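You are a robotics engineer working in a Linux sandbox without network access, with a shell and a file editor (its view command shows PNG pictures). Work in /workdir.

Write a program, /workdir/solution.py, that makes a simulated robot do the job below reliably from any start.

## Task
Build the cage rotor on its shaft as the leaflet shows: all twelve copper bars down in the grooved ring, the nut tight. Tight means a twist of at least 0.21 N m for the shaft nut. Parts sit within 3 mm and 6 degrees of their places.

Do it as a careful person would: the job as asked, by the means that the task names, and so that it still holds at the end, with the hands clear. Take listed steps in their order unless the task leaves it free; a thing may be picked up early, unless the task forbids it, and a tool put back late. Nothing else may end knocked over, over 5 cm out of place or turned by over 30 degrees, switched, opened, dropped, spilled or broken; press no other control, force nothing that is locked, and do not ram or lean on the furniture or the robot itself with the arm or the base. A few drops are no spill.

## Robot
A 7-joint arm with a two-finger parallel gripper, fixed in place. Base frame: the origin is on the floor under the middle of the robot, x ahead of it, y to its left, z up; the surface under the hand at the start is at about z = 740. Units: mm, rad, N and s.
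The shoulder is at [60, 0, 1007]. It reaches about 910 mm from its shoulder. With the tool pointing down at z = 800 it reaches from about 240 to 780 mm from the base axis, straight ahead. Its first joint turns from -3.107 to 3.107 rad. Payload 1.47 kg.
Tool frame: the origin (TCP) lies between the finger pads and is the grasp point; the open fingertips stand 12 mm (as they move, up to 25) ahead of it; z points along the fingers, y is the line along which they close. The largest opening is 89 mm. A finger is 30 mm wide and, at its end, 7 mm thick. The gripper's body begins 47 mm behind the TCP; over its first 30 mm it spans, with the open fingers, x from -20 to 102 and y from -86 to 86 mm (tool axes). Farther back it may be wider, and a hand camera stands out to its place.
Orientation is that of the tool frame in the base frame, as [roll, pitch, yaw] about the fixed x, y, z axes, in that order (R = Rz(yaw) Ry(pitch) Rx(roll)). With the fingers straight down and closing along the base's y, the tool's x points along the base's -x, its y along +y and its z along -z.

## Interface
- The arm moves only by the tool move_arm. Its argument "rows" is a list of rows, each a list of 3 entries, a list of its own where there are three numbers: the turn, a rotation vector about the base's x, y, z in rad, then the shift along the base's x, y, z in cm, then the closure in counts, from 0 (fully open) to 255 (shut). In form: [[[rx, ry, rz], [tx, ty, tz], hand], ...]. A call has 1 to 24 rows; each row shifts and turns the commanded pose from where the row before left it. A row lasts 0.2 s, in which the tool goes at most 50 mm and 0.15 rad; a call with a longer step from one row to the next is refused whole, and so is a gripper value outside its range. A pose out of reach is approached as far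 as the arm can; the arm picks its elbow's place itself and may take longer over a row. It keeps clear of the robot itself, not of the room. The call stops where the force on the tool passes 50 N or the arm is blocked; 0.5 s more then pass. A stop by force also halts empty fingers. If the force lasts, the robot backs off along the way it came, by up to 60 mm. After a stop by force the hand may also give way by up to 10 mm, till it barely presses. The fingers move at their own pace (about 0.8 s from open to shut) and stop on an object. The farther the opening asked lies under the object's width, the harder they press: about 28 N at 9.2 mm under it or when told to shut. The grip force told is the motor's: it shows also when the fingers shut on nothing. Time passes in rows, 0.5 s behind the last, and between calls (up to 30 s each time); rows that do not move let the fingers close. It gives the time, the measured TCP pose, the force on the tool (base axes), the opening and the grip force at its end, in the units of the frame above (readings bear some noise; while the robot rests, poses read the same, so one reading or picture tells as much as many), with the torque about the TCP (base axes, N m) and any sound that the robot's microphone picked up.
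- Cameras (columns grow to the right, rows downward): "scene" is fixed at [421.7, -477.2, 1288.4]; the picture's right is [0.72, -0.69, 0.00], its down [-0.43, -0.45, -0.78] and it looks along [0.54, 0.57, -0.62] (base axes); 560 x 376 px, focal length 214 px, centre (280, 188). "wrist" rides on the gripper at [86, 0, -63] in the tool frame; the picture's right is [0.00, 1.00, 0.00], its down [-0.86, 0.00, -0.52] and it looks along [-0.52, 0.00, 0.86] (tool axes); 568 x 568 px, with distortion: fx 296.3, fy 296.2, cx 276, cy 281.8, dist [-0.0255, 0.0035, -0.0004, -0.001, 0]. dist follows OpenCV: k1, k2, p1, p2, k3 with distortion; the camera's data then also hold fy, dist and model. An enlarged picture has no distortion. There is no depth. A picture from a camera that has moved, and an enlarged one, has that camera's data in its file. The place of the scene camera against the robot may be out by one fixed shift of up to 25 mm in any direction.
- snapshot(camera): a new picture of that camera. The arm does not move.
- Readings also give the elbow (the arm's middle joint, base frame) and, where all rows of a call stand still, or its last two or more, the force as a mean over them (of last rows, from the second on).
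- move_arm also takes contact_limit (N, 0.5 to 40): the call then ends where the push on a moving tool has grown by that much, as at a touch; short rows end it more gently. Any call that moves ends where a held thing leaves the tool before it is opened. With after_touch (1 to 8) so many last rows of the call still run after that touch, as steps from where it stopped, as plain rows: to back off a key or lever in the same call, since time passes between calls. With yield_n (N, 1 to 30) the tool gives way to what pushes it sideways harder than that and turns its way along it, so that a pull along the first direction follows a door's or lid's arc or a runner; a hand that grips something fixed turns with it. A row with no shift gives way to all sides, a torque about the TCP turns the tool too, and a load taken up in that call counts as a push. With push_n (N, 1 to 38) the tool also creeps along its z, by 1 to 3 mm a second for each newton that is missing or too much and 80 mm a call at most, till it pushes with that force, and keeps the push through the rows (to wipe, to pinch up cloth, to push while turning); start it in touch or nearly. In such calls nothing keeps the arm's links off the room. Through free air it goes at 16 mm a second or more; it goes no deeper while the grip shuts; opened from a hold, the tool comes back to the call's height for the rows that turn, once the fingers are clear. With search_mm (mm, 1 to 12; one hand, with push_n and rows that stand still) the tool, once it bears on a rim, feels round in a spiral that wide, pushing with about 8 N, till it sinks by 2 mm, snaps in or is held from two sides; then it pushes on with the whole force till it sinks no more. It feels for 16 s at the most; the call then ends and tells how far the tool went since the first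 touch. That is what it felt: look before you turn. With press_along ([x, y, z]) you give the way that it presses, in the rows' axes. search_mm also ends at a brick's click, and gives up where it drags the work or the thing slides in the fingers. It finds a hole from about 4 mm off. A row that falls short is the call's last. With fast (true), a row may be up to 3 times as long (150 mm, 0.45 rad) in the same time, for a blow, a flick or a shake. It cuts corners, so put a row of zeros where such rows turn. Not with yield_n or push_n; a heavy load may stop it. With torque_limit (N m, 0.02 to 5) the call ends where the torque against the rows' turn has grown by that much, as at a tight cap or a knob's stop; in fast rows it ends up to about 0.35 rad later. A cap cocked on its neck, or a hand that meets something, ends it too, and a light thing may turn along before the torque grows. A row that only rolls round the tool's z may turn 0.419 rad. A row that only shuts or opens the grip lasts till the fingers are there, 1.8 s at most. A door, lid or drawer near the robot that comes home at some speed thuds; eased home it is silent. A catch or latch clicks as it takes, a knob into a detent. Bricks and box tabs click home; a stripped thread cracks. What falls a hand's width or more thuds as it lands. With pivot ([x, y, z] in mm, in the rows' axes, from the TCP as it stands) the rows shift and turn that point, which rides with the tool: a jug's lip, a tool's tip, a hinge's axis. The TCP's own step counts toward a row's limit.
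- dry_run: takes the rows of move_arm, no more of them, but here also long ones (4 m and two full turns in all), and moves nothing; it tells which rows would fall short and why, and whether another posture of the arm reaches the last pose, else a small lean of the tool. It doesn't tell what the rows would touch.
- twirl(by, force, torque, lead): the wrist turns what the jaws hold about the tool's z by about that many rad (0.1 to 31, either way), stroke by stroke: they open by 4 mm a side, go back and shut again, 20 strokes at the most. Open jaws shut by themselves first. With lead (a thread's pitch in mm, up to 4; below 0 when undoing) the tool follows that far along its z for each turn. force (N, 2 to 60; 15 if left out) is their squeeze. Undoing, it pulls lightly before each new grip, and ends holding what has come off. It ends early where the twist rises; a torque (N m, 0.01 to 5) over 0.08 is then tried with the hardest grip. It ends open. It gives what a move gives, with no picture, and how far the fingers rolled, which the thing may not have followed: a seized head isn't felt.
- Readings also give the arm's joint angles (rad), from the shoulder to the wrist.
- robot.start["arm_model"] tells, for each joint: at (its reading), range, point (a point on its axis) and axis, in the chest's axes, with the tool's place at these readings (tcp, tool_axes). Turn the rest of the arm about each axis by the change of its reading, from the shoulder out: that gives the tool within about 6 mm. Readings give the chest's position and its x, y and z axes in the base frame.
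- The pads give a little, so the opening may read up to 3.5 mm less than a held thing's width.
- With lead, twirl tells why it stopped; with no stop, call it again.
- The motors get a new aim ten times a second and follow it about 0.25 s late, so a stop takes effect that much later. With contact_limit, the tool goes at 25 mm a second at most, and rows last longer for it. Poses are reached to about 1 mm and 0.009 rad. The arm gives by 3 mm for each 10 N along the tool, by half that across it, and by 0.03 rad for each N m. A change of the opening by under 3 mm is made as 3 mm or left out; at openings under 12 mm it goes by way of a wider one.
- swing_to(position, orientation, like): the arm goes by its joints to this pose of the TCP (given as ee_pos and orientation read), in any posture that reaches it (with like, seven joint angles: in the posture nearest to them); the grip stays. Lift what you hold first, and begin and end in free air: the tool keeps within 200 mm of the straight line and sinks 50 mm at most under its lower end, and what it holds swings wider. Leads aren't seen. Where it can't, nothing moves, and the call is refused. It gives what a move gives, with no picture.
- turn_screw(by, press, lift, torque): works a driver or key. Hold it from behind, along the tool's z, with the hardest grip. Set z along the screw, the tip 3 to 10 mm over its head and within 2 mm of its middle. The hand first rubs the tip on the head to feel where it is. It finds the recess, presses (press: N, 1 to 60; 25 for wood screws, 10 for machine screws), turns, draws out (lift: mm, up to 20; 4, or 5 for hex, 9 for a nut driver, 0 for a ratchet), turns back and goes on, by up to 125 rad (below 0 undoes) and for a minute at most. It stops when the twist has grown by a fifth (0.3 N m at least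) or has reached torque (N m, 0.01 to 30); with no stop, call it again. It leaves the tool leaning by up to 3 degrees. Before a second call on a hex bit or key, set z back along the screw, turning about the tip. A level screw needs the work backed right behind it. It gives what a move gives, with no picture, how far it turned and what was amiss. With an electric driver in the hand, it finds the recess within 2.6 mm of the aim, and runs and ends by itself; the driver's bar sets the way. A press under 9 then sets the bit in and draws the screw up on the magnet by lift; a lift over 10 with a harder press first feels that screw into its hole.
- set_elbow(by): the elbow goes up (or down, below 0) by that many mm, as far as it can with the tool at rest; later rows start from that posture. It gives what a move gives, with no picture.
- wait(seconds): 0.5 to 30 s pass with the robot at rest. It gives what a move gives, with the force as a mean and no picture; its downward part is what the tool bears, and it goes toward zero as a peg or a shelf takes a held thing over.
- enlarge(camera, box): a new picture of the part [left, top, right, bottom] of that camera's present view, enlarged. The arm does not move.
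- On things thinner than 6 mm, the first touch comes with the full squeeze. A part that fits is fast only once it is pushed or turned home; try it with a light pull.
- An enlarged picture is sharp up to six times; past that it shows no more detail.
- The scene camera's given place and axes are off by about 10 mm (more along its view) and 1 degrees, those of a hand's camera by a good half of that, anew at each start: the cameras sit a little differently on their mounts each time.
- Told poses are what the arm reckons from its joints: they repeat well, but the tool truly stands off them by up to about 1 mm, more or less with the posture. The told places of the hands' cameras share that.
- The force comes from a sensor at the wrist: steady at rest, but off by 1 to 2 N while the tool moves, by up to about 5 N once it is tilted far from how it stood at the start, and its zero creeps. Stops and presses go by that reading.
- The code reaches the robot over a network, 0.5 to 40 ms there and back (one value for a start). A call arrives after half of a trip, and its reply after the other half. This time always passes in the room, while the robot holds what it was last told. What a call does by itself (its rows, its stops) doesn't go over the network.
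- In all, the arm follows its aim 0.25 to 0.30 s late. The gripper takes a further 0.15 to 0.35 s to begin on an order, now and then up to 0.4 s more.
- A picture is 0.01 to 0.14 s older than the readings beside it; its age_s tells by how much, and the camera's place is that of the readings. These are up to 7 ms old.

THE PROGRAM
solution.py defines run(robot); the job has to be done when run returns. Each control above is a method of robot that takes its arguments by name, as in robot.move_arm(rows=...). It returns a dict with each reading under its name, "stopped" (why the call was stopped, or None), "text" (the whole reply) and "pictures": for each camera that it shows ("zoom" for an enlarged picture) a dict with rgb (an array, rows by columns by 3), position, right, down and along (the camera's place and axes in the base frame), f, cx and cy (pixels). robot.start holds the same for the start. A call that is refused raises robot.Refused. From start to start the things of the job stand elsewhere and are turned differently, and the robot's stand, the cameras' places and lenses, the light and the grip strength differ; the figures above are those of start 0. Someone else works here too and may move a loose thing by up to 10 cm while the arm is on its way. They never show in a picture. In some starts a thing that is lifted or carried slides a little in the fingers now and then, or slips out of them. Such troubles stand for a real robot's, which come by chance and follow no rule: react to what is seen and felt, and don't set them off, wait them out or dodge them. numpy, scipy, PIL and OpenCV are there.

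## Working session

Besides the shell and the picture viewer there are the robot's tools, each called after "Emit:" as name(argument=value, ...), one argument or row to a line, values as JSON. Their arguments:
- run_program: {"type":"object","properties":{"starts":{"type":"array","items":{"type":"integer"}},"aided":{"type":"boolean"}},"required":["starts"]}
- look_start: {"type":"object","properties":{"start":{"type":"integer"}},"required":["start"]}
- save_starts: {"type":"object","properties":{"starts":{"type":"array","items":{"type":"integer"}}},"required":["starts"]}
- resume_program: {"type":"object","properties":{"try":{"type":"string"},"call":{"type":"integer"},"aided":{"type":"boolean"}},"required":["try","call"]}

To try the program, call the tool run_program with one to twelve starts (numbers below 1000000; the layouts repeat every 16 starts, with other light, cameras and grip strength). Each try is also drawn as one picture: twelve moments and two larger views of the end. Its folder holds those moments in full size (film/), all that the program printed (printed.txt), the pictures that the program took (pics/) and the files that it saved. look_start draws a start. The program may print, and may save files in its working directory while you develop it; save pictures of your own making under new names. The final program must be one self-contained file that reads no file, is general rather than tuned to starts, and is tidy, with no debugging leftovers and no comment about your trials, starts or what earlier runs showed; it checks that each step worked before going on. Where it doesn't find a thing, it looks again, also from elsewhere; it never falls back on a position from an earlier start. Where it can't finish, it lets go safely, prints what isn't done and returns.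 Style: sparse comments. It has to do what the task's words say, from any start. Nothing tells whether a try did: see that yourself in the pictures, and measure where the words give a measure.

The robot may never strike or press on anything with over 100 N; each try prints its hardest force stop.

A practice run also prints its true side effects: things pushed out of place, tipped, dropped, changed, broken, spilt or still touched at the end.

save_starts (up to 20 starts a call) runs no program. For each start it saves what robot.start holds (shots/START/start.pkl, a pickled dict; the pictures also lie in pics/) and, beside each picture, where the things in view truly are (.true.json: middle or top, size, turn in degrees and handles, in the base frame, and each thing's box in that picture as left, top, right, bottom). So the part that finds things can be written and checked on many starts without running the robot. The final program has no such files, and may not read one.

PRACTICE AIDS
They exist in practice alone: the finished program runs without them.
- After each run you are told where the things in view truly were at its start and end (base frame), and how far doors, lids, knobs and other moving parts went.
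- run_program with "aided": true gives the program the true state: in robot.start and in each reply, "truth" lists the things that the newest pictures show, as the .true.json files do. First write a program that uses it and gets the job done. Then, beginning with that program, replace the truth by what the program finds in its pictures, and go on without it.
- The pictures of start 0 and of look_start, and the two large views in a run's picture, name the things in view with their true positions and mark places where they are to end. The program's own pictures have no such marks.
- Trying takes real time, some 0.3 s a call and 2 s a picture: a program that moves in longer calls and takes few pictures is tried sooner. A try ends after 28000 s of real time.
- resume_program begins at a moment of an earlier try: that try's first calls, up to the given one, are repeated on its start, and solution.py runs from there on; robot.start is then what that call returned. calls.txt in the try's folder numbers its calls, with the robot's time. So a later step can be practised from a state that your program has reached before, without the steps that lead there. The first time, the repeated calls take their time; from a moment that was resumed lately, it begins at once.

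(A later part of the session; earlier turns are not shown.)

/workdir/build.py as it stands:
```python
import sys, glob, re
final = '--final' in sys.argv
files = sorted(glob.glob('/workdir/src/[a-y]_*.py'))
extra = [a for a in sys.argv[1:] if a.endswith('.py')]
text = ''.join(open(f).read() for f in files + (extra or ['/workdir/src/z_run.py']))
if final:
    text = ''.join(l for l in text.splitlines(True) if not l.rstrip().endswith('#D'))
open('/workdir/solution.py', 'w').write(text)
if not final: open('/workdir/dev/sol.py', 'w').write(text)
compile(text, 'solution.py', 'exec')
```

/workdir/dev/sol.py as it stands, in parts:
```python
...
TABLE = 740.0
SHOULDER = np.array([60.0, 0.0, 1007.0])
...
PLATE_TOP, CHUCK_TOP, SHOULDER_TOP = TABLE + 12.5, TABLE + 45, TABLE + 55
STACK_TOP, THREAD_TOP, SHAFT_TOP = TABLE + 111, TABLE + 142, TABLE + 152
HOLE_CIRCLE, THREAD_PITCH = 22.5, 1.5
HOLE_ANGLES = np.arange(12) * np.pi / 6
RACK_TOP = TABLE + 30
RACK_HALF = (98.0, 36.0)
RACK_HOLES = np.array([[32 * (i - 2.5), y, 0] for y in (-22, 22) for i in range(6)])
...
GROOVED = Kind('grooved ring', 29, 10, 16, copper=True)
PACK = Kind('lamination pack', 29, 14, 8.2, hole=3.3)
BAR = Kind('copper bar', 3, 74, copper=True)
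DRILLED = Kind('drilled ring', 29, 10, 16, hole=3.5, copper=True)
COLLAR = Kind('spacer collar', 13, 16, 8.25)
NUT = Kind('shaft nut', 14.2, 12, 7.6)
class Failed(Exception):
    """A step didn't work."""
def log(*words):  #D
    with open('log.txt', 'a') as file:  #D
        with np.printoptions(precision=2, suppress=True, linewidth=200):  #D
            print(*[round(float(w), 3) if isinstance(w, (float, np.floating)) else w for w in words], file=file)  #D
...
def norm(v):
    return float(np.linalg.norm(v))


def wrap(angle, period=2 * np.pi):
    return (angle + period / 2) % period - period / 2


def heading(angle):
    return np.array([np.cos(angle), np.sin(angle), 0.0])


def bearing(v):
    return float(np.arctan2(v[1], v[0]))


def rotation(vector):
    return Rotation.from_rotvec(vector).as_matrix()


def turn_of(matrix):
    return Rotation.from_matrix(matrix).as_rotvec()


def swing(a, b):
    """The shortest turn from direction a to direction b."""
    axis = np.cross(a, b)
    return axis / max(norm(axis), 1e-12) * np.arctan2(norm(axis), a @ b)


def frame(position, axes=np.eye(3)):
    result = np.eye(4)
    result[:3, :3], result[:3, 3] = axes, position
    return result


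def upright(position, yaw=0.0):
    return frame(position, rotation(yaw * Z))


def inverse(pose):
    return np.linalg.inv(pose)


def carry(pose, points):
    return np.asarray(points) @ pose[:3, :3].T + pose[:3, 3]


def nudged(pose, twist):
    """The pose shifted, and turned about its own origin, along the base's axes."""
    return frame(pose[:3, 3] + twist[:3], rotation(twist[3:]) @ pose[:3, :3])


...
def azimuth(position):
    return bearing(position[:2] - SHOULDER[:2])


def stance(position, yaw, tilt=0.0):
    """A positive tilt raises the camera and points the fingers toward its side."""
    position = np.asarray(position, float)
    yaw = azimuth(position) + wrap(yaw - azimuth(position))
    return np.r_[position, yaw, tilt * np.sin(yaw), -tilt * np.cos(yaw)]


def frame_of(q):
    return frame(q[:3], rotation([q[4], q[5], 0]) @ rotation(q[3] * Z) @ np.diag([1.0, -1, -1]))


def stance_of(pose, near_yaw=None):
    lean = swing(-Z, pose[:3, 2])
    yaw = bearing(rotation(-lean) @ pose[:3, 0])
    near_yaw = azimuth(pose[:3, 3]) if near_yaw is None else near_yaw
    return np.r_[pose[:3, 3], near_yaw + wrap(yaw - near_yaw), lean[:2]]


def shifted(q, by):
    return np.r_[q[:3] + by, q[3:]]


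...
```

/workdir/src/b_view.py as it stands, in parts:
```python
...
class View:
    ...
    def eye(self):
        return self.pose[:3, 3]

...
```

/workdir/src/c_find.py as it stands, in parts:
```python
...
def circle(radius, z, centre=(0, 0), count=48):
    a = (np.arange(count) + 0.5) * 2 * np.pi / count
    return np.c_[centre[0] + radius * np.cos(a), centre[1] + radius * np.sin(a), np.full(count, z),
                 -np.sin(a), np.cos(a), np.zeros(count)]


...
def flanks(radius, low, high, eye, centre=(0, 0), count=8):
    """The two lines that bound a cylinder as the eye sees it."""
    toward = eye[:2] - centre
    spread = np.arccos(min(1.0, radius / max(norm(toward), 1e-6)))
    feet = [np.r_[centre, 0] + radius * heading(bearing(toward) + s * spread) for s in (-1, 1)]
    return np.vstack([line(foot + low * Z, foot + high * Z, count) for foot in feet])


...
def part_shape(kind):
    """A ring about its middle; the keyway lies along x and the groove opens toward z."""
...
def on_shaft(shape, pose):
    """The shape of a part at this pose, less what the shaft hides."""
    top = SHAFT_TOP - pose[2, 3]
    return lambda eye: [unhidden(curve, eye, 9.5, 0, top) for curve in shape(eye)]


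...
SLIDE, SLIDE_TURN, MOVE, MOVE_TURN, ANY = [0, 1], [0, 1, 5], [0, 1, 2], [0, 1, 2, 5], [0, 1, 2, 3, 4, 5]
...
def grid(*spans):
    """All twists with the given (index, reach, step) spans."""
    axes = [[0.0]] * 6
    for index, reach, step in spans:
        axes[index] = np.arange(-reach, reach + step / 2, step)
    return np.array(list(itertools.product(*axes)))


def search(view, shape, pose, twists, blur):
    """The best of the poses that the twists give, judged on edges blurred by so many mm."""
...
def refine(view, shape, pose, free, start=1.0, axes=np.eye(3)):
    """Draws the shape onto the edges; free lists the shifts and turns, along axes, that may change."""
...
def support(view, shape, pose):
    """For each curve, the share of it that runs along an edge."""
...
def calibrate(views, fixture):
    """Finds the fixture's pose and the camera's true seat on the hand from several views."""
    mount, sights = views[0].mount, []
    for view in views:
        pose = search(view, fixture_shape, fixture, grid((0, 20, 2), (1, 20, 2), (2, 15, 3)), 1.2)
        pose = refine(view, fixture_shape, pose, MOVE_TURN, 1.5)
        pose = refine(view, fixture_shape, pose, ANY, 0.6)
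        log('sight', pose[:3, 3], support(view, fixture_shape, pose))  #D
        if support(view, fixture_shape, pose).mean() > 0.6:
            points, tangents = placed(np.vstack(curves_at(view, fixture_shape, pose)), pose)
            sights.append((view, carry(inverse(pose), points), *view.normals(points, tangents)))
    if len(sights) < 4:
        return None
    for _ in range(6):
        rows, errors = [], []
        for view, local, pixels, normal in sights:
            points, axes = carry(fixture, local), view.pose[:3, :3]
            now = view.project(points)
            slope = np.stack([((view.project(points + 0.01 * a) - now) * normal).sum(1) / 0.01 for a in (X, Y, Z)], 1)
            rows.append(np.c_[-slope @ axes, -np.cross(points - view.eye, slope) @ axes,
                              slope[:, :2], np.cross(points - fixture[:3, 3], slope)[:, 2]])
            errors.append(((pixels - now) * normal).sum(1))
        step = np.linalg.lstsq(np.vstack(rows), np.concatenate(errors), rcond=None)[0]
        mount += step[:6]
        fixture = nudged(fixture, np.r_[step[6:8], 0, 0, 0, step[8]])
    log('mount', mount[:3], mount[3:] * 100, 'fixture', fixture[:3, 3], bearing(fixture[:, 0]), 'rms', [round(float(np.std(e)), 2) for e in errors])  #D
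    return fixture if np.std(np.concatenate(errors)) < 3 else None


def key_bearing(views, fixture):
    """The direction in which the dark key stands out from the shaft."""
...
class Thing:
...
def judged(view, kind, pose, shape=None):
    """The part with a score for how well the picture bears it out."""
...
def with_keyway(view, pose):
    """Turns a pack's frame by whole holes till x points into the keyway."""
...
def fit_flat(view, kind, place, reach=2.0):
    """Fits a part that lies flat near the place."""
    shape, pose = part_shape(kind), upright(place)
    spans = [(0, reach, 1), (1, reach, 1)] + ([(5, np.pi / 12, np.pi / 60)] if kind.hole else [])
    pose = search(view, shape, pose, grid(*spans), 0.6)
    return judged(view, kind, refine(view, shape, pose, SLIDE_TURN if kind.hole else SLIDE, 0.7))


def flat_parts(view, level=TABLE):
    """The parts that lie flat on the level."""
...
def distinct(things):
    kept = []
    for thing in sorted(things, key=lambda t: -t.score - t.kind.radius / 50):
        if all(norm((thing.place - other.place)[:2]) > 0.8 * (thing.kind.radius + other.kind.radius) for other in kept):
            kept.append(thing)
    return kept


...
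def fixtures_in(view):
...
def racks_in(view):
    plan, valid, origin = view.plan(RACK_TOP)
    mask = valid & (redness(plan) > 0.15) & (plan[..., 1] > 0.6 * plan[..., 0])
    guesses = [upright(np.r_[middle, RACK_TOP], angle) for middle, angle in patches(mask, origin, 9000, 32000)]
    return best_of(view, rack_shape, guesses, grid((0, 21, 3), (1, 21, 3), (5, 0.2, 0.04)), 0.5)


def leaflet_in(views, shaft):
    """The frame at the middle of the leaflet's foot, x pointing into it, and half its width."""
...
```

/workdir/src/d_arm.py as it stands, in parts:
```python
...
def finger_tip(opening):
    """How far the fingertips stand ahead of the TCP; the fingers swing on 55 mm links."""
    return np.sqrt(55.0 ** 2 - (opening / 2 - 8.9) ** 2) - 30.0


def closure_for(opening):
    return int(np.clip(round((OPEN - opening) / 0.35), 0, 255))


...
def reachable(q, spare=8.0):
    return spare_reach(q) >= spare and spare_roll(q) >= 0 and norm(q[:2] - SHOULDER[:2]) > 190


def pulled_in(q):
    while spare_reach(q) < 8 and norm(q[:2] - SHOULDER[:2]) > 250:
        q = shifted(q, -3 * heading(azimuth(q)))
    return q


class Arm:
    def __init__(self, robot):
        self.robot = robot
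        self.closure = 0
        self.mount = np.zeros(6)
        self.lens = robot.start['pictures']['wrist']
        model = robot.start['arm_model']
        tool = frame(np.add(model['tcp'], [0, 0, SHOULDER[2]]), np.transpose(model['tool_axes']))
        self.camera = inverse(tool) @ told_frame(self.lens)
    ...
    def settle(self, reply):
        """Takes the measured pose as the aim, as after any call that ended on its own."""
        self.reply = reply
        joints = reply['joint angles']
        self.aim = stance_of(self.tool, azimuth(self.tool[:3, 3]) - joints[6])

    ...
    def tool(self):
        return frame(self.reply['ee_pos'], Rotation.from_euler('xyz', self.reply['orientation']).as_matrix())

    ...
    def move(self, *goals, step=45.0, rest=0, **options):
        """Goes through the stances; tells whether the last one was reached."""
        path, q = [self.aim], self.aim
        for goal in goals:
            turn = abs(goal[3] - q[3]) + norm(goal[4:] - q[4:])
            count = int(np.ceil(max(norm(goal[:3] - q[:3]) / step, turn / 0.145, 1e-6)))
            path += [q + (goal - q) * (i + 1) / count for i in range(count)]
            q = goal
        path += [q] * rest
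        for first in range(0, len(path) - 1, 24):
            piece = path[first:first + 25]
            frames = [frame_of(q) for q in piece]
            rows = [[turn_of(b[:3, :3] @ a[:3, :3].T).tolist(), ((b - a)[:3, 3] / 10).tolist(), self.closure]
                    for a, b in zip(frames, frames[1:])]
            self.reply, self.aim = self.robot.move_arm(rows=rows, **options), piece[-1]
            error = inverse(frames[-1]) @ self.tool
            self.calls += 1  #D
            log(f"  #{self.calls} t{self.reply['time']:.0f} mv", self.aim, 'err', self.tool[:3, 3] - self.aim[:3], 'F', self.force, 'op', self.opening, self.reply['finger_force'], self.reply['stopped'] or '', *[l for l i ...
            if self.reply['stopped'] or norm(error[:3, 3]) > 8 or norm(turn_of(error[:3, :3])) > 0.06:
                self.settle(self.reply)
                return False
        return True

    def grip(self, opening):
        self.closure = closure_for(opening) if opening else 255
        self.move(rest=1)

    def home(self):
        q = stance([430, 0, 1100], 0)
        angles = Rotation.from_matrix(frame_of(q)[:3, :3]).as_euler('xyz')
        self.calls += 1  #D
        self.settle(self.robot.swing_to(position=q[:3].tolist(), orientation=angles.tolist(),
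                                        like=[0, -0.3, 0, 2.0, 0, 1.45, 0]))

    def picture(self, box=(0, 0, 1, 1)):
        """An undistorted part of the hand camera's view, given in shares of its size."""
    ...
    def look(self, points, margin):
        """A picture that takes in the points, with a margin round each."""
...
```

```bash
cd /workdir
sed -i 's/grid((0, 20, 2), (1, 20, 2), (2, 15, 3)), 1.2)/grid((0, 30, 3), (1, 30, 3), (2, 24, 4)), 2.0)\n        pose = search(view, fixture_shape, pose, grid((0, 3, 1), (1, 3, 1), (2, 6, 1.5)), 0.7)/' src/c_find.py
cat > src/e_room.py <<'E'
# ---------------------------------------------------------------- room for the hand

def block(*spans):
    axes = [np.linspace(low, high, int((high - low) / 10) + 2) for low, high in spans]
    return np.stack(np.meshgrid(*axes), axis=-1).reshape(-1, 3)


def hand_points(opening):
    """Points that fill the hand, in the tool's frame."""
    half, tip = opening / 2, finger_tip(opening)
    finger = np.vstack([block((-15, 15), (half, half + 7), (tip - 14, tip)),
                        block((-15, 15), (half, half + 13), (tip - 32, tip - 14)),
                        block((-17, 17), (half, half + 24), (tip - 48, tip - 32)),
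                        block((-19, 19), (half, 58 + 0.65 * half), (-65, tip - 55))])
    body = [block((-20, 20), (-50, 50), (-55, -47)), block((-35, 35), (-52, 52), (-95, -80)),
            block((-62, -30), (-22, 22), (-95, -77)), block((35, 70), (-15, 15), (-95, -85)),
            block((70, 102), (-22, 22), (-85, -47)), block((-62, 50), (-55, 55), (-150, -145))]
    return np.vstack([finger, finger * [1, -1, 1], *body])


def part_points(kind):
    heights = np.linspace(-kind.height / 2, kind.height / 2, int(kind.height / 10) + 2)
    return np.vstack([circle(r, z, count=int(r / 1.5) + 3)[:, :3] for z in heights for r in (kind.radius, kind.bore / 2)])


def outside(side, top):
    return np.where((side > 0) & (top > 0), np.hypot(side, top), np.maximum(side, top))


def from_post(points, middle, radius, top):
    return outside(np.linalg.norm(points[..., :2] - middle[:2], axis=-1) - radius, points[..., 2] - top)


def from_box(points, pose, half, top):
    local = np.abs(carry(inverse(pose), points)[..., :2]) - half
    return outside(outside(local[..., 0], local[..., 1]), points[..., 2] - top)


class Bench:
    """What is known to stand on the table."""

    def __init__(self):
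        self.fixture = self.rack = self.leaflet = None
        self.rotor_top = CHUCK_TOP
        self.loose = []
        self.stock = set(range(12))

    @property
    def shaft(self):
        return self.fixture[:3, 3] * [1, 1, 0]

    def rack_hole(self, index):
        return carry(self.rack, RACK_HOLES[index])

    def from_leaflet(self, points):
        local = carry(inverse(self.leaflet), points)
        return outside(0.3 * local[..., 2] - 0.95 * local[..., 0], np.maximum(abs(local[..., 1]) - 215, local[..., 2] - 320))

    def distance(self, points, but=None):
        """The least distance from the points to anything but the table and the thing or rack hole named."""
        gaps = [from_post(points, self.shaft, 8.5, SHAFT_TOP), from_post(points, self.shaft, 33, CHUCK_TOP),
                from_post(points, self.shaft, 29, self.rotor_top), from_box(points, self.fixture, (55, 65), PLATE_TOP + 6)]
        if self.leaflet is not None:
            gaps.append(self.from_leaflet(points))
        low = points[points[..., 2] < TABLE + 110]
        if len(low):
            gaps += [from_post(low, t.place, t.kind.radius, t.place[2] + t.kind.height / 2)
                     for t in self.loose if t is not but]
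            if self.rack is not None:
                gaps.append(from_box(low, self.rack, RACK_HALF, RACK_TOP))
                gaps += [from_post(low, self.rack_hole(i), 3, TABLE + 80) for i in self.stock if i != but]
        return min(gap.min() for gap in gaps)

    def room(self, q, points, but=None):
        return self.distance(carry(frame_of(q), points), but)

    def route(self, start, goal, points):
        """The lowest way from one stance to another that keeps the points clear."""
        needed = min(18, self.room(start, points), self.room(goal, points)) - 1
        hang = max(q[2] - carry(frame_of(q), points)[:, 2].min() for q in (start, goal))
        for height in np.arange(TABLE + 88 + hang, 1200, 20):
            corners = [start, *(np.r_[q[:2], max(q[2], height), q[3:]] for q in (start, goal)), goal]
            way = [start, *(pulled_in(q) for q in stepped(corners, 45, 0.145)[:-1]), goal]
            if all(self.room(q, points) >= needed for q in stepped(way, 15, 0.1)):
                break
        return way[1:]


E
python3 - <<'E'
s=open('/workdir/src/d_arm.py').read()
a=s.index("        path, q = [self.aim], self.aim"); b=s.index("        for first in")
s=s[:a]+"        path = [self.aim, *stepped([self.aim, *goals], step, 0.145)]\n        path += path[-1:] * (rest if len(path) > 1 else max(rest, 1))\n"+s[b:]
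s=s.replace("class Arm:",'''def stepped(corners, step, turn):
    """The stances after the first along the corners, at most a step and a turn apart."""
    way = []
    for a, b in zip(corners, corners[1:]):
        count = int(np.ceil(max(norm((b - a)[:3]) / step, (abs(b[3] - a[3]) + norm((b - a)[4:])) / turn) - 1e-6))
        way += [a + (b - a) * (i + 1) / count for i in range(count)]
    return way


class Arm:''')
open('/workdir/src/d_arm.py','w').write(s)
E
cat > src/f_job.py <<'E'
# ---------------------------------------------------------------- the job

BAR_GRIP, BAR_ASIDE = 14.0, 5.0
BAR_SEAT = TABLE + 48


class Lost(Failed):
    """A thing isn't where it was last seen, or has left the hand."""


def ring_grasp(thing, yaw, tilt):
    """The stance that takes a flat ring by its rim, with the pads' lowest corner just off the table."""
    kind = thing.kind
    tip, gap = finger_tip(2 * kind.radius), 1.0 if tilt else 4.0 if kind is COLLAR else 2.0
    corner = tip * np.sin(tilt) - 15 * np.cos(tilt)
    ahead = corner + min(15 * np.cos(tilt), 0.25 * kind.height / max(np.tan(tilt), 1e-6))
    rise = gap - kind.height / 2 + tip * np.cos(tilt) + 15 * np.sin(tilt)
    return stance(thing.place - ahead * heading(yaw) + rise * Z, yaw, tilt)


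class Job:
    def __init__(self, robot):
        self.robot, self.arm, self.bench = robot, Arm(robot), Bench()
        self.held = None
        self.key = self.holes = 0.0

    # ------------------------------------------------------------ moving

    def load(self):
        points = hand_points(self.arm.opening)
        return np.vstack([points, carry(self.held.pose, part_points(self.held.kind))]) if self.held else points

    def check_hold(self):
        if self.held and abs(self.arm.opening - 2 * self.held.kind.radius + 1) > 3.5:
            kind, self.held = self.held.kind, None
            raise Lost(f'the {kind.name} is not in the hand')

    def go(self, *goals, **options):
        done = self.arm.move(*goals, **options)
        self.check_hold()
        return done

    def travel(self, goal):
        for _ in range(3):
            if self.go(*self.bench.route(self.arm.aim, goal, self.load()), rest=1):
                return
        raise Failed('the arm cannot get there')

    def rise(self, by):
        self.go(pulled_in(shifted(self.arm.aim, by * Z)))

    def holding(self, pose):
        """The stance that puts the held part at the pose."""
        return stance_of(pose @ inverse(self.held.pose))

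    # ------------------------------------------------------------ looking

    def overview(self, turn=0.0):
        views = []
        for angle in sorted(np.array([0.38, -0.15, -0.68]) + turn, key=lambda a: a * np.sign(-self.arm.aim[1])):
            goal = stance(np.r_[SHOULDER[:2], 1100] + 380 * heading(angle), angle, 0.62)
            if self.bench.fixture is None:
                self.arm.move(goal, rest=1)
            else:
                self.travel(goal)
            views += [self.arm.picture(box) for box in ((0, 0, 0.58, 0.58), (0.42, 0, 1, 0.58), (0.25, 0.35, 0.75, 0.85))]
        return views

    def find_fixture(self, views):
        found = [entry for view in views for entry in fixtures_in(view)]
        if not found:
            raise Failed('the fixture was not found')
        pose = max(found, key=lambda entry: entry[0])[1]
        fixture = upright(np.r_[pose[:2, 3], TABLE], bearing(pose[:, 0]))
        shaft, sights = fixture[:3, 3] * [1, 1, 0], []
        side = np.sign(self.arm.aim[3] - azimuth(shaft)) or 1
        for turn, back, up in ((0, 0, 75), (1.3, 30, 60), (2.6, 0, 60), (0, 40, 60), (-1.3, -10, 85), (-2.6, 40, 60)):
            yaw = azimuth(shaft) + side * turn
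            self.arm.move(pulled_in(stance(shaft + (SHAFT_TOP + up) * Z + back * heading(yaw), yaw)), rest=1)
            sights.append(self.arm.look([shaft + SHAFT_TOP * Z, shaft + PLATE_TOP * Z], np.array([[30], [75]])))
        self.bench.fixture = calibrate(sights, fixture)
        if self.bench.fixture is None:
            self.arm.mount[:] = 0
            raise Failed('the shaft could not be measured')
        self.key = self.holes = key_bearing(sights, self.bench.fixture)
        log('key at', np.degrees(self.key))  #D

    def take_stock(self, views):
        bench = self.bench
        if bench.leaflet is None:
            bench.leaflet = leaflet_in(views, bench.shaft)
        racks = [entry for view in views for entry in racks_in(view)]
        if racks:
            pose = max(racks, key=lambda entry: entry[0])[1]
            bench.rack = upright(np.r_[pose[:2, 3], RACK_TOP], wrap(bearing(pose[:, 0]) - np.pi / 2, np.pi) + np.pi / 2)
        bench.loose = []
        things = [thing for view in views for thing in flat_parts(view)]
        bench.loose = distinct([t for t in things if t.score > 0.75 and bench.distance(t.place[None]) > 8])
        log('rack', bench.rack[:3, 3], 'loose', [(t.kind.name[:5], t.place[:2].round(1).tolist(), round(t.score, 2)) for t in bench.loose])  #D

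    def survey(self, turn=0.0):
        views = self.overview(turn)
        if self.bench.fixture is None:
            self.find_fixture(views)
        self.take_stock(views)

    def look_at_flat(self, thing):
        """Corrects a flat part's pose from close by."""
        kind = thing.kind
        view = self.arm.look(thing.place, kind.radius + 16)
        seen = fit_flat(view, kind, thing.place, 8)
        if seen.score > 0.7:
            seen = judged(view, kind, refine(view, part_shape(kind), seen.pose, MOVE_TURN, 0.4))
        log('flat', kind.name, seen.place, seen.place - thing.place, seen.score)  #D
        if seen.score < 0.7:
            raise Lost(f'the {kind.name} is not where it was')
        thing.pose = upright(np.r_[seen.place[:2], thing.place[2]], bearing(seen.pose[:, 0]))
        if kind is PACK:
            thing.pose = with_keyway(view, thing.pose)

    def look_in_hand(self):
        """Corrects the held ring's pose in the hand."""
        kind, shape = self.held.kind, part_shape(self.held.kind)
        view = self.arm.look(carry(self.arm.tool, self.held.place), kind.radius + 8)
        axes, expected = view.tool[:3, :3], view.tool @ self.held.pose
        free = ANY if kind.hole else [0, 1, 2, 3, 4]
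        seen = judged(view, kind, refine(view, shape, expected, free, 1.0, axes))
        if seen.score < 0.8:
            twists = grid((0, 9, 1.5), (2, 9, 1.5), (4, 0.4, 0.05)) @ np.kron(np.eye(2), axes).T
            other = refine(view, shape, search(view, shape, expected, twists, 1.0), free, 1.0, axes)
            seen = max(seen, judged(view, kind, other), key=lambda thing: thing.score)
        change = inverse(view.tool) @ seen.pose
        log('in hand', kind.name, seen.score, change[:3, 3], change[:3, 3] - self.held.place, np.degrees(turn_of(change[:3, :3] @ self.held.pose[:3, :3].T)))  #D
        if seen.score > 0.5:
            self.held.pose = change
        return view

    def look_on_shaft(self, kind, seat):
        """The pose of the uppermost ring on the shaft, which belongs on the seat."""
        wanted = upright(self.bench.shaft + (seat + kind.height / 2) * Z, self.holes)
        view = self.arm.look([wanted[:3, 3], wanted[:3, 3] + 12 * Z], kind.radius + 8)
        shape = on_shaft(part_shape(kind), wanted)
        pose = search(view, shape, nudged(wanted, np.r_[14 * Z, 0, 0, 0]), grid((2, 18, 0.5), (5, 0.06, 0.03)), 0.4)
        seen = judged(view, kind, refine(view, shape, pose, MOVE_TURN if kind.hole else MOVE, 0.5), shape)
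        log('on shaft', kind.name, seen.score, seen.place - wanted[:3, 3], np.degrees(wrap(bearing(seen.pose[:, 0]) - self.holes)))  #D
        return seen

    # ------------------------------------------------------------ rings

    def seat_yaw(self, thing, grasp):
        """The tool's yaw at the shaft, counted from its easiest, for a part taken with this grasp."""
        if thing.kind is not PACK:
            return 0.0
        return wrap(grasp[3] + self.key - bearing(thing.pose[:, 0]) - azimuth(self.bench.shaft))

    def choose_grasp(self, thing):
        """The stance and opening with the most room, upright where the arm reaches that far."""
        width, options = 2 * thing.kind.radius, []
        for tilt in np.radians([0, 12, 20, 28, 34, 40, 46, 52]):
            for turn in np.arange(-2.8, 2.81, 0.14):
                q = ring_grasp(thing, azimuth(thing.place) + turn, tilt)
                if not (reachable(q, 10) and reachable(shifted(q, 30 * Z), 10)):
                    continue
                cost = 0.6 * abs(turn) + 0.4 * abs(self.seat_yaw(thing, q)) + (8 + 4 * tilt if tilt else 0)
                if not tilt and abs(self.seat_yaw(thing, q)) > 2.7:
                    continue
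                for slack in (16, 8):
                    room = self.bench.room(q, hand_points(width + slack), thing)
                    options.append((cost + 2 * (slack < 10) + max(0, 8 - room) + 30 * (room < 1), room, q, width + slack))
            if options and min(option[0] for option in options) < 8 + 4 * tilt:
                break
        if not options or min(options, key=lambda option: option[0])[1] < 0:
            raise Failed(f'there is no way to take the {thing.kind.name}')
        log('grasp', thing.kind.name, *min(options, key=lambda option: option[0]))  #D
        return min(options, key=lambda option: option[0])[2:]

    def pick(self, thing):
        grasp, opening = self.choose_grasp(thing)
        self.arm.closure = closure_for(opening)
        self.travel(pulled_in(shifted(grasp, 90 * Z)))
        self.look_at_flat(thing)
        grasp, opening = self.choose_grasp(thing)
        self.arm.closure = closure_for(opening)
        above = pulled_in(shifted(grasp, 90 * Z))
        if norm((above - self.arm.aim)[3:]) > 0.05 or norm((above - self.arm.aim)[:3]) > 10:
            self.travel(above)
        if not self.go(shifted(grasp, 30 * Z), grasp, step=5, contact_limit=8):
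            self.rise(60)
            raise Lost(f'something is in the way of the {thing.kind.name}')
        self.arm.grip(0)
        pose = inverse(frame_of(grasp)) @ thing.pose
        self.bench.loose.remove(thing)
        self.held = Thing(thing.kind, pose)
        self.go(shifted(grasp, 30 * Z), above)
        return grasp

    def let_go(self, slack=10):
        width, self.held = 2 * self.held.kind.radius, None
        self.arm.grip(width + slack)

    def set_down(self):
        """Puts the held ring on a free spot within easy reach."""
        kind, here, spots = self.held.kind, self.arm.aim, []
        lying = frame_of(here) @ self.held.pose
        level = rotation(swing(lying[:3, 2], Z)) @ lying[:3, :3]
        for radius, angle in itertools.product(np.arange(340, 660, 25), np.arange(-0.9, 0.7, 0.06)):
            place = np.r_[SHOULDER[:2], TABLE + kind.height / 2] + radius * heading(angle)
            room = self.bench.distance(np.array([place, place + 60 * Z]))
            if room > kind.radius + 25 and self.on_table(place):
                spots.append((norm(place[:2] - here[:2]) + 6 * max(0, 110 - room), angle, place))
        for _, angle, place in sorted(spots, key=lambda spot: spot[0]):
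            pose = frame(place, rotation((angle - here[3]) * Z) @ level)
            q = self.holding(pose)
            if reachable(q) and self.bench.room(q, hand_points(2 * kind.radius + 10)) > 12:
                break
        else:
            raise Failed('there is no free spot on the table')
        self.travel(shifted(q, 15 * Z))
        self.go(shifted(q, -1.5 * Z), step=2.5, contact_limit=4)
        self.let_go()
        self.bench.loose.append(Thing(kind, pose))
        self.rise(60)
        return self.bench.loose[-1]

    def on_table(self, place):
        offset = place[:2] - self.bench.shaft[:2]
        return offset[0] > -200 and abs(offset[1]) < 400

    def take(self, kind):
        """Takes a part of the kind with the tool upright, by way of a nearer spot if need be."""
        things = [t for t in self.bench.loose if t.kind is kind]
        if not things:
            raise Lost(f'no {kind.name} was found')
        thing = min(things, key=lambda t: norm(t.place[:2] - self.bench.shaft[:2]) + 2000 * (1 - t.score))
        for _ in range(3):
            if norm(self.pick(thing)[4:]) < 0.01:
                return
            thing = self.set_down()
        raise Failed(f'the {kind.name} cannot be taken from above')

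    def over_shaft(self, bottom):
        """The stance that holds the ring level on the shaft's axis, turned to fit, its underside at that height."""
        kind = self.held.kind
        easiest = frame_of(stance([0, 0, 0], azimuth(self.bench.shaft))) @ self.held.pose
        yaw = bearing(easiest[:, 0])
        if kind.hole:
            yaw += wrap(self.holes - yaw, 2 * np.pi if kind is PACK else np.pi / 6)
        return self.holding(upright(self.bench.shaft + (bottom + kind.height / 2) * Z, yaw))

    def thread_on(self, lowest):
        """Lowers the held ring along the shaft till its underside is at that height."""
        self.travel(self.over_shaft(SHAFT_TOP + 14))
        self.look_in_hand()
        self.go(self.over_shaft(SHAFT_TOP + 5))
        goal = self.over_shaft(lowest)
        for _ in range(4):
            if self.go(goal, step=4, contact_limit=6, rest=2):
                return
            log('TOUCH at', lowest + self.arm.aim[2] - goal[2], self.arm.force)  #D
            if self.arm.aim[2] < goal[2] + 2:
                return
            self.rise(3)
        raise Failed('stuck')

    def mount_ring(self, kind, seat):
        self.take(kind)
        palm = self.held.place[2] + kind.height / 2 + 47
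        tips = self.held.place[2] + kind.height / 2 - finger_tip(2 * kind.radius)
        self.thread_on(max(seat + 0.5, SHAFT_TOP + 3 - palm, self.bench.rotor_top + 1.5 - tips))
        self.let_go()
        self.go(np.r_[self.arm.aim[:2], SHAFT_TOP + 40, self.arm.aim[3:]], rest=1)
        seen = self.look_on_shaft(kind, seat)
        self.bench.rotor_top = max(self.bench.rotor_top, seat + kind.height)
        return seen

    # ------------------------------------------------------------ bars

    def hole(self, index):
        return self.bench.shaft + HOLE_CIRCLE * heading(self.holes + HOLE_ANGLES[index])

    def hole_yaw(self, index):
        easiest = azimuth(self.bench.shaft)
        return easiest + np.clip(wrap(self.holes + HOLE_ANGLES[index] - easiest), -2.8, 2.8)

    def take_bar(self, index, yaw):
        top = self.bench.rack_hole(index) + 50 * Z
        grasp = stance(top + BAR_ASIDE * heading(yaw) + (finger_tip(6) - BAR_GRIP) * Z, yaw)
        grasp[3] = np.clip(grasp[3], azimuth(top) - 2.8, azimuth(top) + 2.8)
        self.arm.closure = closure_for(18)
        self.travel(shifted(grasp, 35 * Z))
        view = self.arm.look([top, top - 50 * Z], 10)
        shape = lambda eye: [flanks(3, 0, 34, eye, count=20), circle(3, 35.8, count=24)]
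        pose = search(view, shape, upright(top - 37 * Z), grid((0, 6, 0.5), (1, 6, 0.5)), 0.4)
        pose = refine(view, shape, pose, SLIDE, 0.5)
        log('bar', index, pose[:3, 3] + 37 * Z - top, support(view, shape, pose))  #D
        grasp = shifted(grasp, pose[:3, 3] + 37 * Z - top)
        self.go(shifted(grasp, 20 * Z), grasp, step=5, contact_limit=6)
        self.arm.grip(0)
        self.held = Thing(BAR, inverse(frame_of(grasp)) @ pose)
        self.bench.stock.discard(index)
        self.go(shifted(grasp, 40 * Z))

    def bar_over(self, index, bottom):
        easiest = frame_of(stance([0, 0, 0], self.hole_yaw(index))) @ self.held.pose
        return self.holding(upright(self.hole(index) + (bottom + 37) * Z, bearing(easiest[:, 0])))

    def insert_bar(self, index):
        self.travel(self.bar_over(index, STACK_TOP + 25))
        view = self.arm.look(carry(self.arm.tool @ self.held.pose, [37 * Z, -45 * Z]), 8)
        expected = view.tool @ self.held.pose
        pose = refine(view, bar_shape, expected, [0, 1, 2, 3, 4], 1.0, view.tool[:3, :3])
        change = inverse(view.tool) @ pose
        log('bar in hand', support(view, bar_shape, pose), carry(change, -37 * Z) - carry(self.held.pose, -37 * Z), carry(change, 37 * Z) - carry(self.held.pose, 37 * Z))  #D
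        self.go(self.bar_over(index, STACK_TOP + 6))
        goal = self.bar_over(index, BAR_SEAT + BAR_GRIP + 2.5)
        for _ in range(3):
            if self.go(goal, step=4, contact_limit=5, rest=2):
                break
            log('TOUCH at', BAR_SEAT + BAR_GRIP + 2.5 + self.arm.aim[2] - goal[2], self.arm.force)  #D
            self.rise(2)
        self.let_go(8)
        self.go(np.r_[self.arm.aim[:2], SHAFT_TOP + 40, self.arm.aim[3:]], rest=1)
        self.arm.look(self.bench.shaft + STACK_TOP * Z, 40)

    def build(self):
        self.arm.home()
        self.survey()
        self.mount_ring(GROOVED, CHUCK_TOP)
        for count in range(4):
            seen = self.mount_ring(PACK, SHOULDER_TOP + count * PACK.height)
        self.holes = bearing(seen.pose[:, 0])
        self.bench.rotor_top = BAR_SEAT + BAR.height
        for index in sorted(range(12), key=self.hole_yaw):
            self.take_bar(min(self.bench.stock), self.hole_yaw(index))
            self.insert_bar(index)
        self.bench.rotor_top = STACK_TOP
        self.mount_ring(DRILLED, STACK_TOP)
        self.mount_ring(COLLAR, STACK_TOP)
        self.take(NUT)
        self.travel(self.over_shaft(SHAFT_TOP + 14))
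        self.look_in_hand()
        self.go(self.over_shaft(SHAFT_TOP + 5))
        self.go(self.over_shaft(THREAD_TOP - 5), step=2, contact_limit=4)
        self.held = None
        for _ in range(4):
            reply = self.robot.twirl(by=31, force=20, torque=0.3, lead=THREAD_PITCH)
            self.arm.calls += 1  #D
            log(reply['text'], reply.keys())  #D
            self.arm.settle(reply)
        self.rise(50)
        self.arm.look(self.bench.shaft + (STACK_TOP + 15) * Z, 40)


E
cat > src/z_run.py <<'E'
def run(robot):
    Job(robot).build()
E
python3 build.py
```

```text
(no output)
```

Emit:
run_program(
  starts=[0],
)

```text
start 0: the program crashed; ended at 80 s after 41 calls; force stops 1, the hardest at 50 N; side effects: none; picture: runs/006_start0/film.png
truly, at the start (base frame, mm): grooved end ring middle [659.0, 48.0, 745.0], turned -156.0 degrees; lamination pack middle [847.0, 275.0, 747.0], turned -41.0 degrees; lamination pack middle [567.0, 151.0, 747.0], turned -30.0 degrees; lamination pack middle [698.0, 235.0, 747.0], turned -113.0 degrees; lamination pack middle [837.0, -74.0, 747.0], turned 176.0 degrees; copper bar middle [603.0, -218.0, 783.0], turned -82.0 degrees; copper bar middle [608.0, -249.0, 783.0], turned -82.0 degrees; copper bar middle [612.0, -281.0, 783.0], turned -82.0 degrees; copper bar middle [616.0, -313.0, 783.0], turned -82.0 degrees; copper bar middle [621.0, -345.0, 783.0], turned -82.0 degrees; copper bar middle [625.0, -376.0, 783.0], turned -82.0 degrees; copper bar middle [647.0, -212.0, 783.0], turned -82.0 degrees; copper bar middle [651.0, -244.0, 783.0], turned -82.0 degrees; copper bar middle [656.0, -275.0, 783.0], turned -82.0 degrees; copper bar middle [660.0, -307.0, 783.0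], turned -82.0 degrees; copper bar middle [664.0, -339.0, 783.0], turned -82.0 degrees
truly, at the end (base frame, mm): grooved end ring middle [675.0, -81.0, 789.0], turned -167.0 degrees; lamination pack middle [567.0, 151.0, 747.0], turned -30.0 degrees; lamination pack middle [698.0, 235.0, 747.0], turned -113.0 degrees; lamination pack middle [874.0, -20.0, 747.0], turned 175.0 degrees; copper bar middle [603.0, -218.0, 783.0], turned -82.0 degrees; copper bar middle [608.0, -249.0, 783.0], turned -82.0 degrees; copper bar middle [612.0, -281.0, 783.0], turned -82.0 degrees; copper bar middle [616.0, -313.0, 783.0], turned -82.0 degrees; copper bar middle [621.0, -345.0, 783.0], turned -82.0 degrees; copper bar middle [625.0, -376.0, 783.0], turned -82.0 degrees; copper bar middle [656.0, -275.0, 783.0], turned -82.0 degrees; copper bar middle [660.0, -307.0, 783.0], turned -82.0 degrees; copper bar middle [664.0, -339.0, 783.0], turned -82.0 degrees; copper bar middle [668.0, -370.0, 783.0], turned -82.0 degrees; drilled end ring middle [541.0, -25.0, 745.0], turned 41.0 degrees; spacer collar middle [679.0, -559.0, 748.0], turned 53.0 degrees
Traceback (most recent call last):
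  File "solution.py", line 1179, in run
    Job(robot).build()
    ~~~~~~~~~~~~~~~~^^
  File "solution.py", line 1154, in build
    seen = self.mount_ring(PACK, SHOULDER_TOP + count * PACK.height)
  File "solution.py", line 1090, in mount_ring
    self.take(kind)
    ~~~~~~~~~^^^^^^
  File "solution.py", line 1060, in take
    if norm(self.pick(thing)[4:]) < 0.01:
            ~~~~~~~~~^^^^^^^
  File "solution.py", line 1016, in pick
    self.bench.loose.remove(thing)
    ~~~~~~~~~~~~~~~~~~~~~~~^^^^^^^
  File "<string>", line 13, in __eq__
ValueError: The truth value of an array with more than one element is ambiguous. Use a.any() or a.all()
```

```bash
cd /workdir; d=$(ls -dt runs/* | head -1); echo $d; grep -v '^  #' $d/log.txt | cut -c1-200 | head -120
```

```text
runs/006_start0
sight [675.51 -73.65 737.41] [0.81 1.   1.   1.   1.  ]
sight [669.95 -78.56 737.97] [0.91 0.97 1.   0.97 1.  ]
sight [672.57 -85.41 738.07] [1.   1.   1.   0.98 0.97]
sight [675.33 -74.13 737.66] [0.97 1.   1.   0.98 1.  ]
sight [681.97 -77.92 737.37] [0.94 1.   1.   1.   0.83]
sight [679.36 -85.08 738.04] [1.   1.   1.   0.98 0.98]
mount [ 3.96  3.08 -1.73] [0.94 0.54 0.97] fixture [675.61 -80.06 740.  ] 3.138 rms [0.27, 0.35, 0.26, 0.33, 0.31, 0.43]
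key [0.66 0.48 0.3  0.23 0.18 0.17 0.16 0.09 0.08 0.03 0.02 0.01]
key at -180.0
leaflet 1.0 [925.22 -16.38 740.  ] 0.1
rack [ 635.6 -293.9  770. ] loose [('groov', [660.9, 48.6], 1.0), ('drill', [541.4, -25.0], 1.0), ('lamin', [701.1, 236.3], 0.96), ('lamin', [567.2, 150.8], 0.96), ('lamin', [850.1, 275.0], 0.96), ('l
grasp grooved ring 0.0 12.584 [660.86  48.59 763.2    0.08   0.    -0.  ] 74
flat grooved ring [659.61  48.41 745.48] [-1.25 -0.18  0.48] 0.971
grasp grooved ring 0.0 12.402 [659.61  48.41 763.2    0.08   0.    -0.  ] 74
in hand grooved ring 0.984 [-0.53 -0.06 16.7 ] [-0.53 -0.06 -1.5 ] [ 0.34 -0.08  0.01]
on shaft grooved ring 0.931 [-0.22 -0.26 -0.33] 3.438
grasp lamination pack 10.61 39.781 [834.65 -74.75 766.05  -0.1   -0.03  -0.35] 74
flat lamination pack [837.68 -73.48 747.81] [0.28 1.53 0.81] 0.958
   keyway [0.29 0.94 0.98 1.  ]
grasp lamination pack 10.068 40.024 [834.92 -73.22 766.05  -0.09  -0.03  -0.35] 74
```

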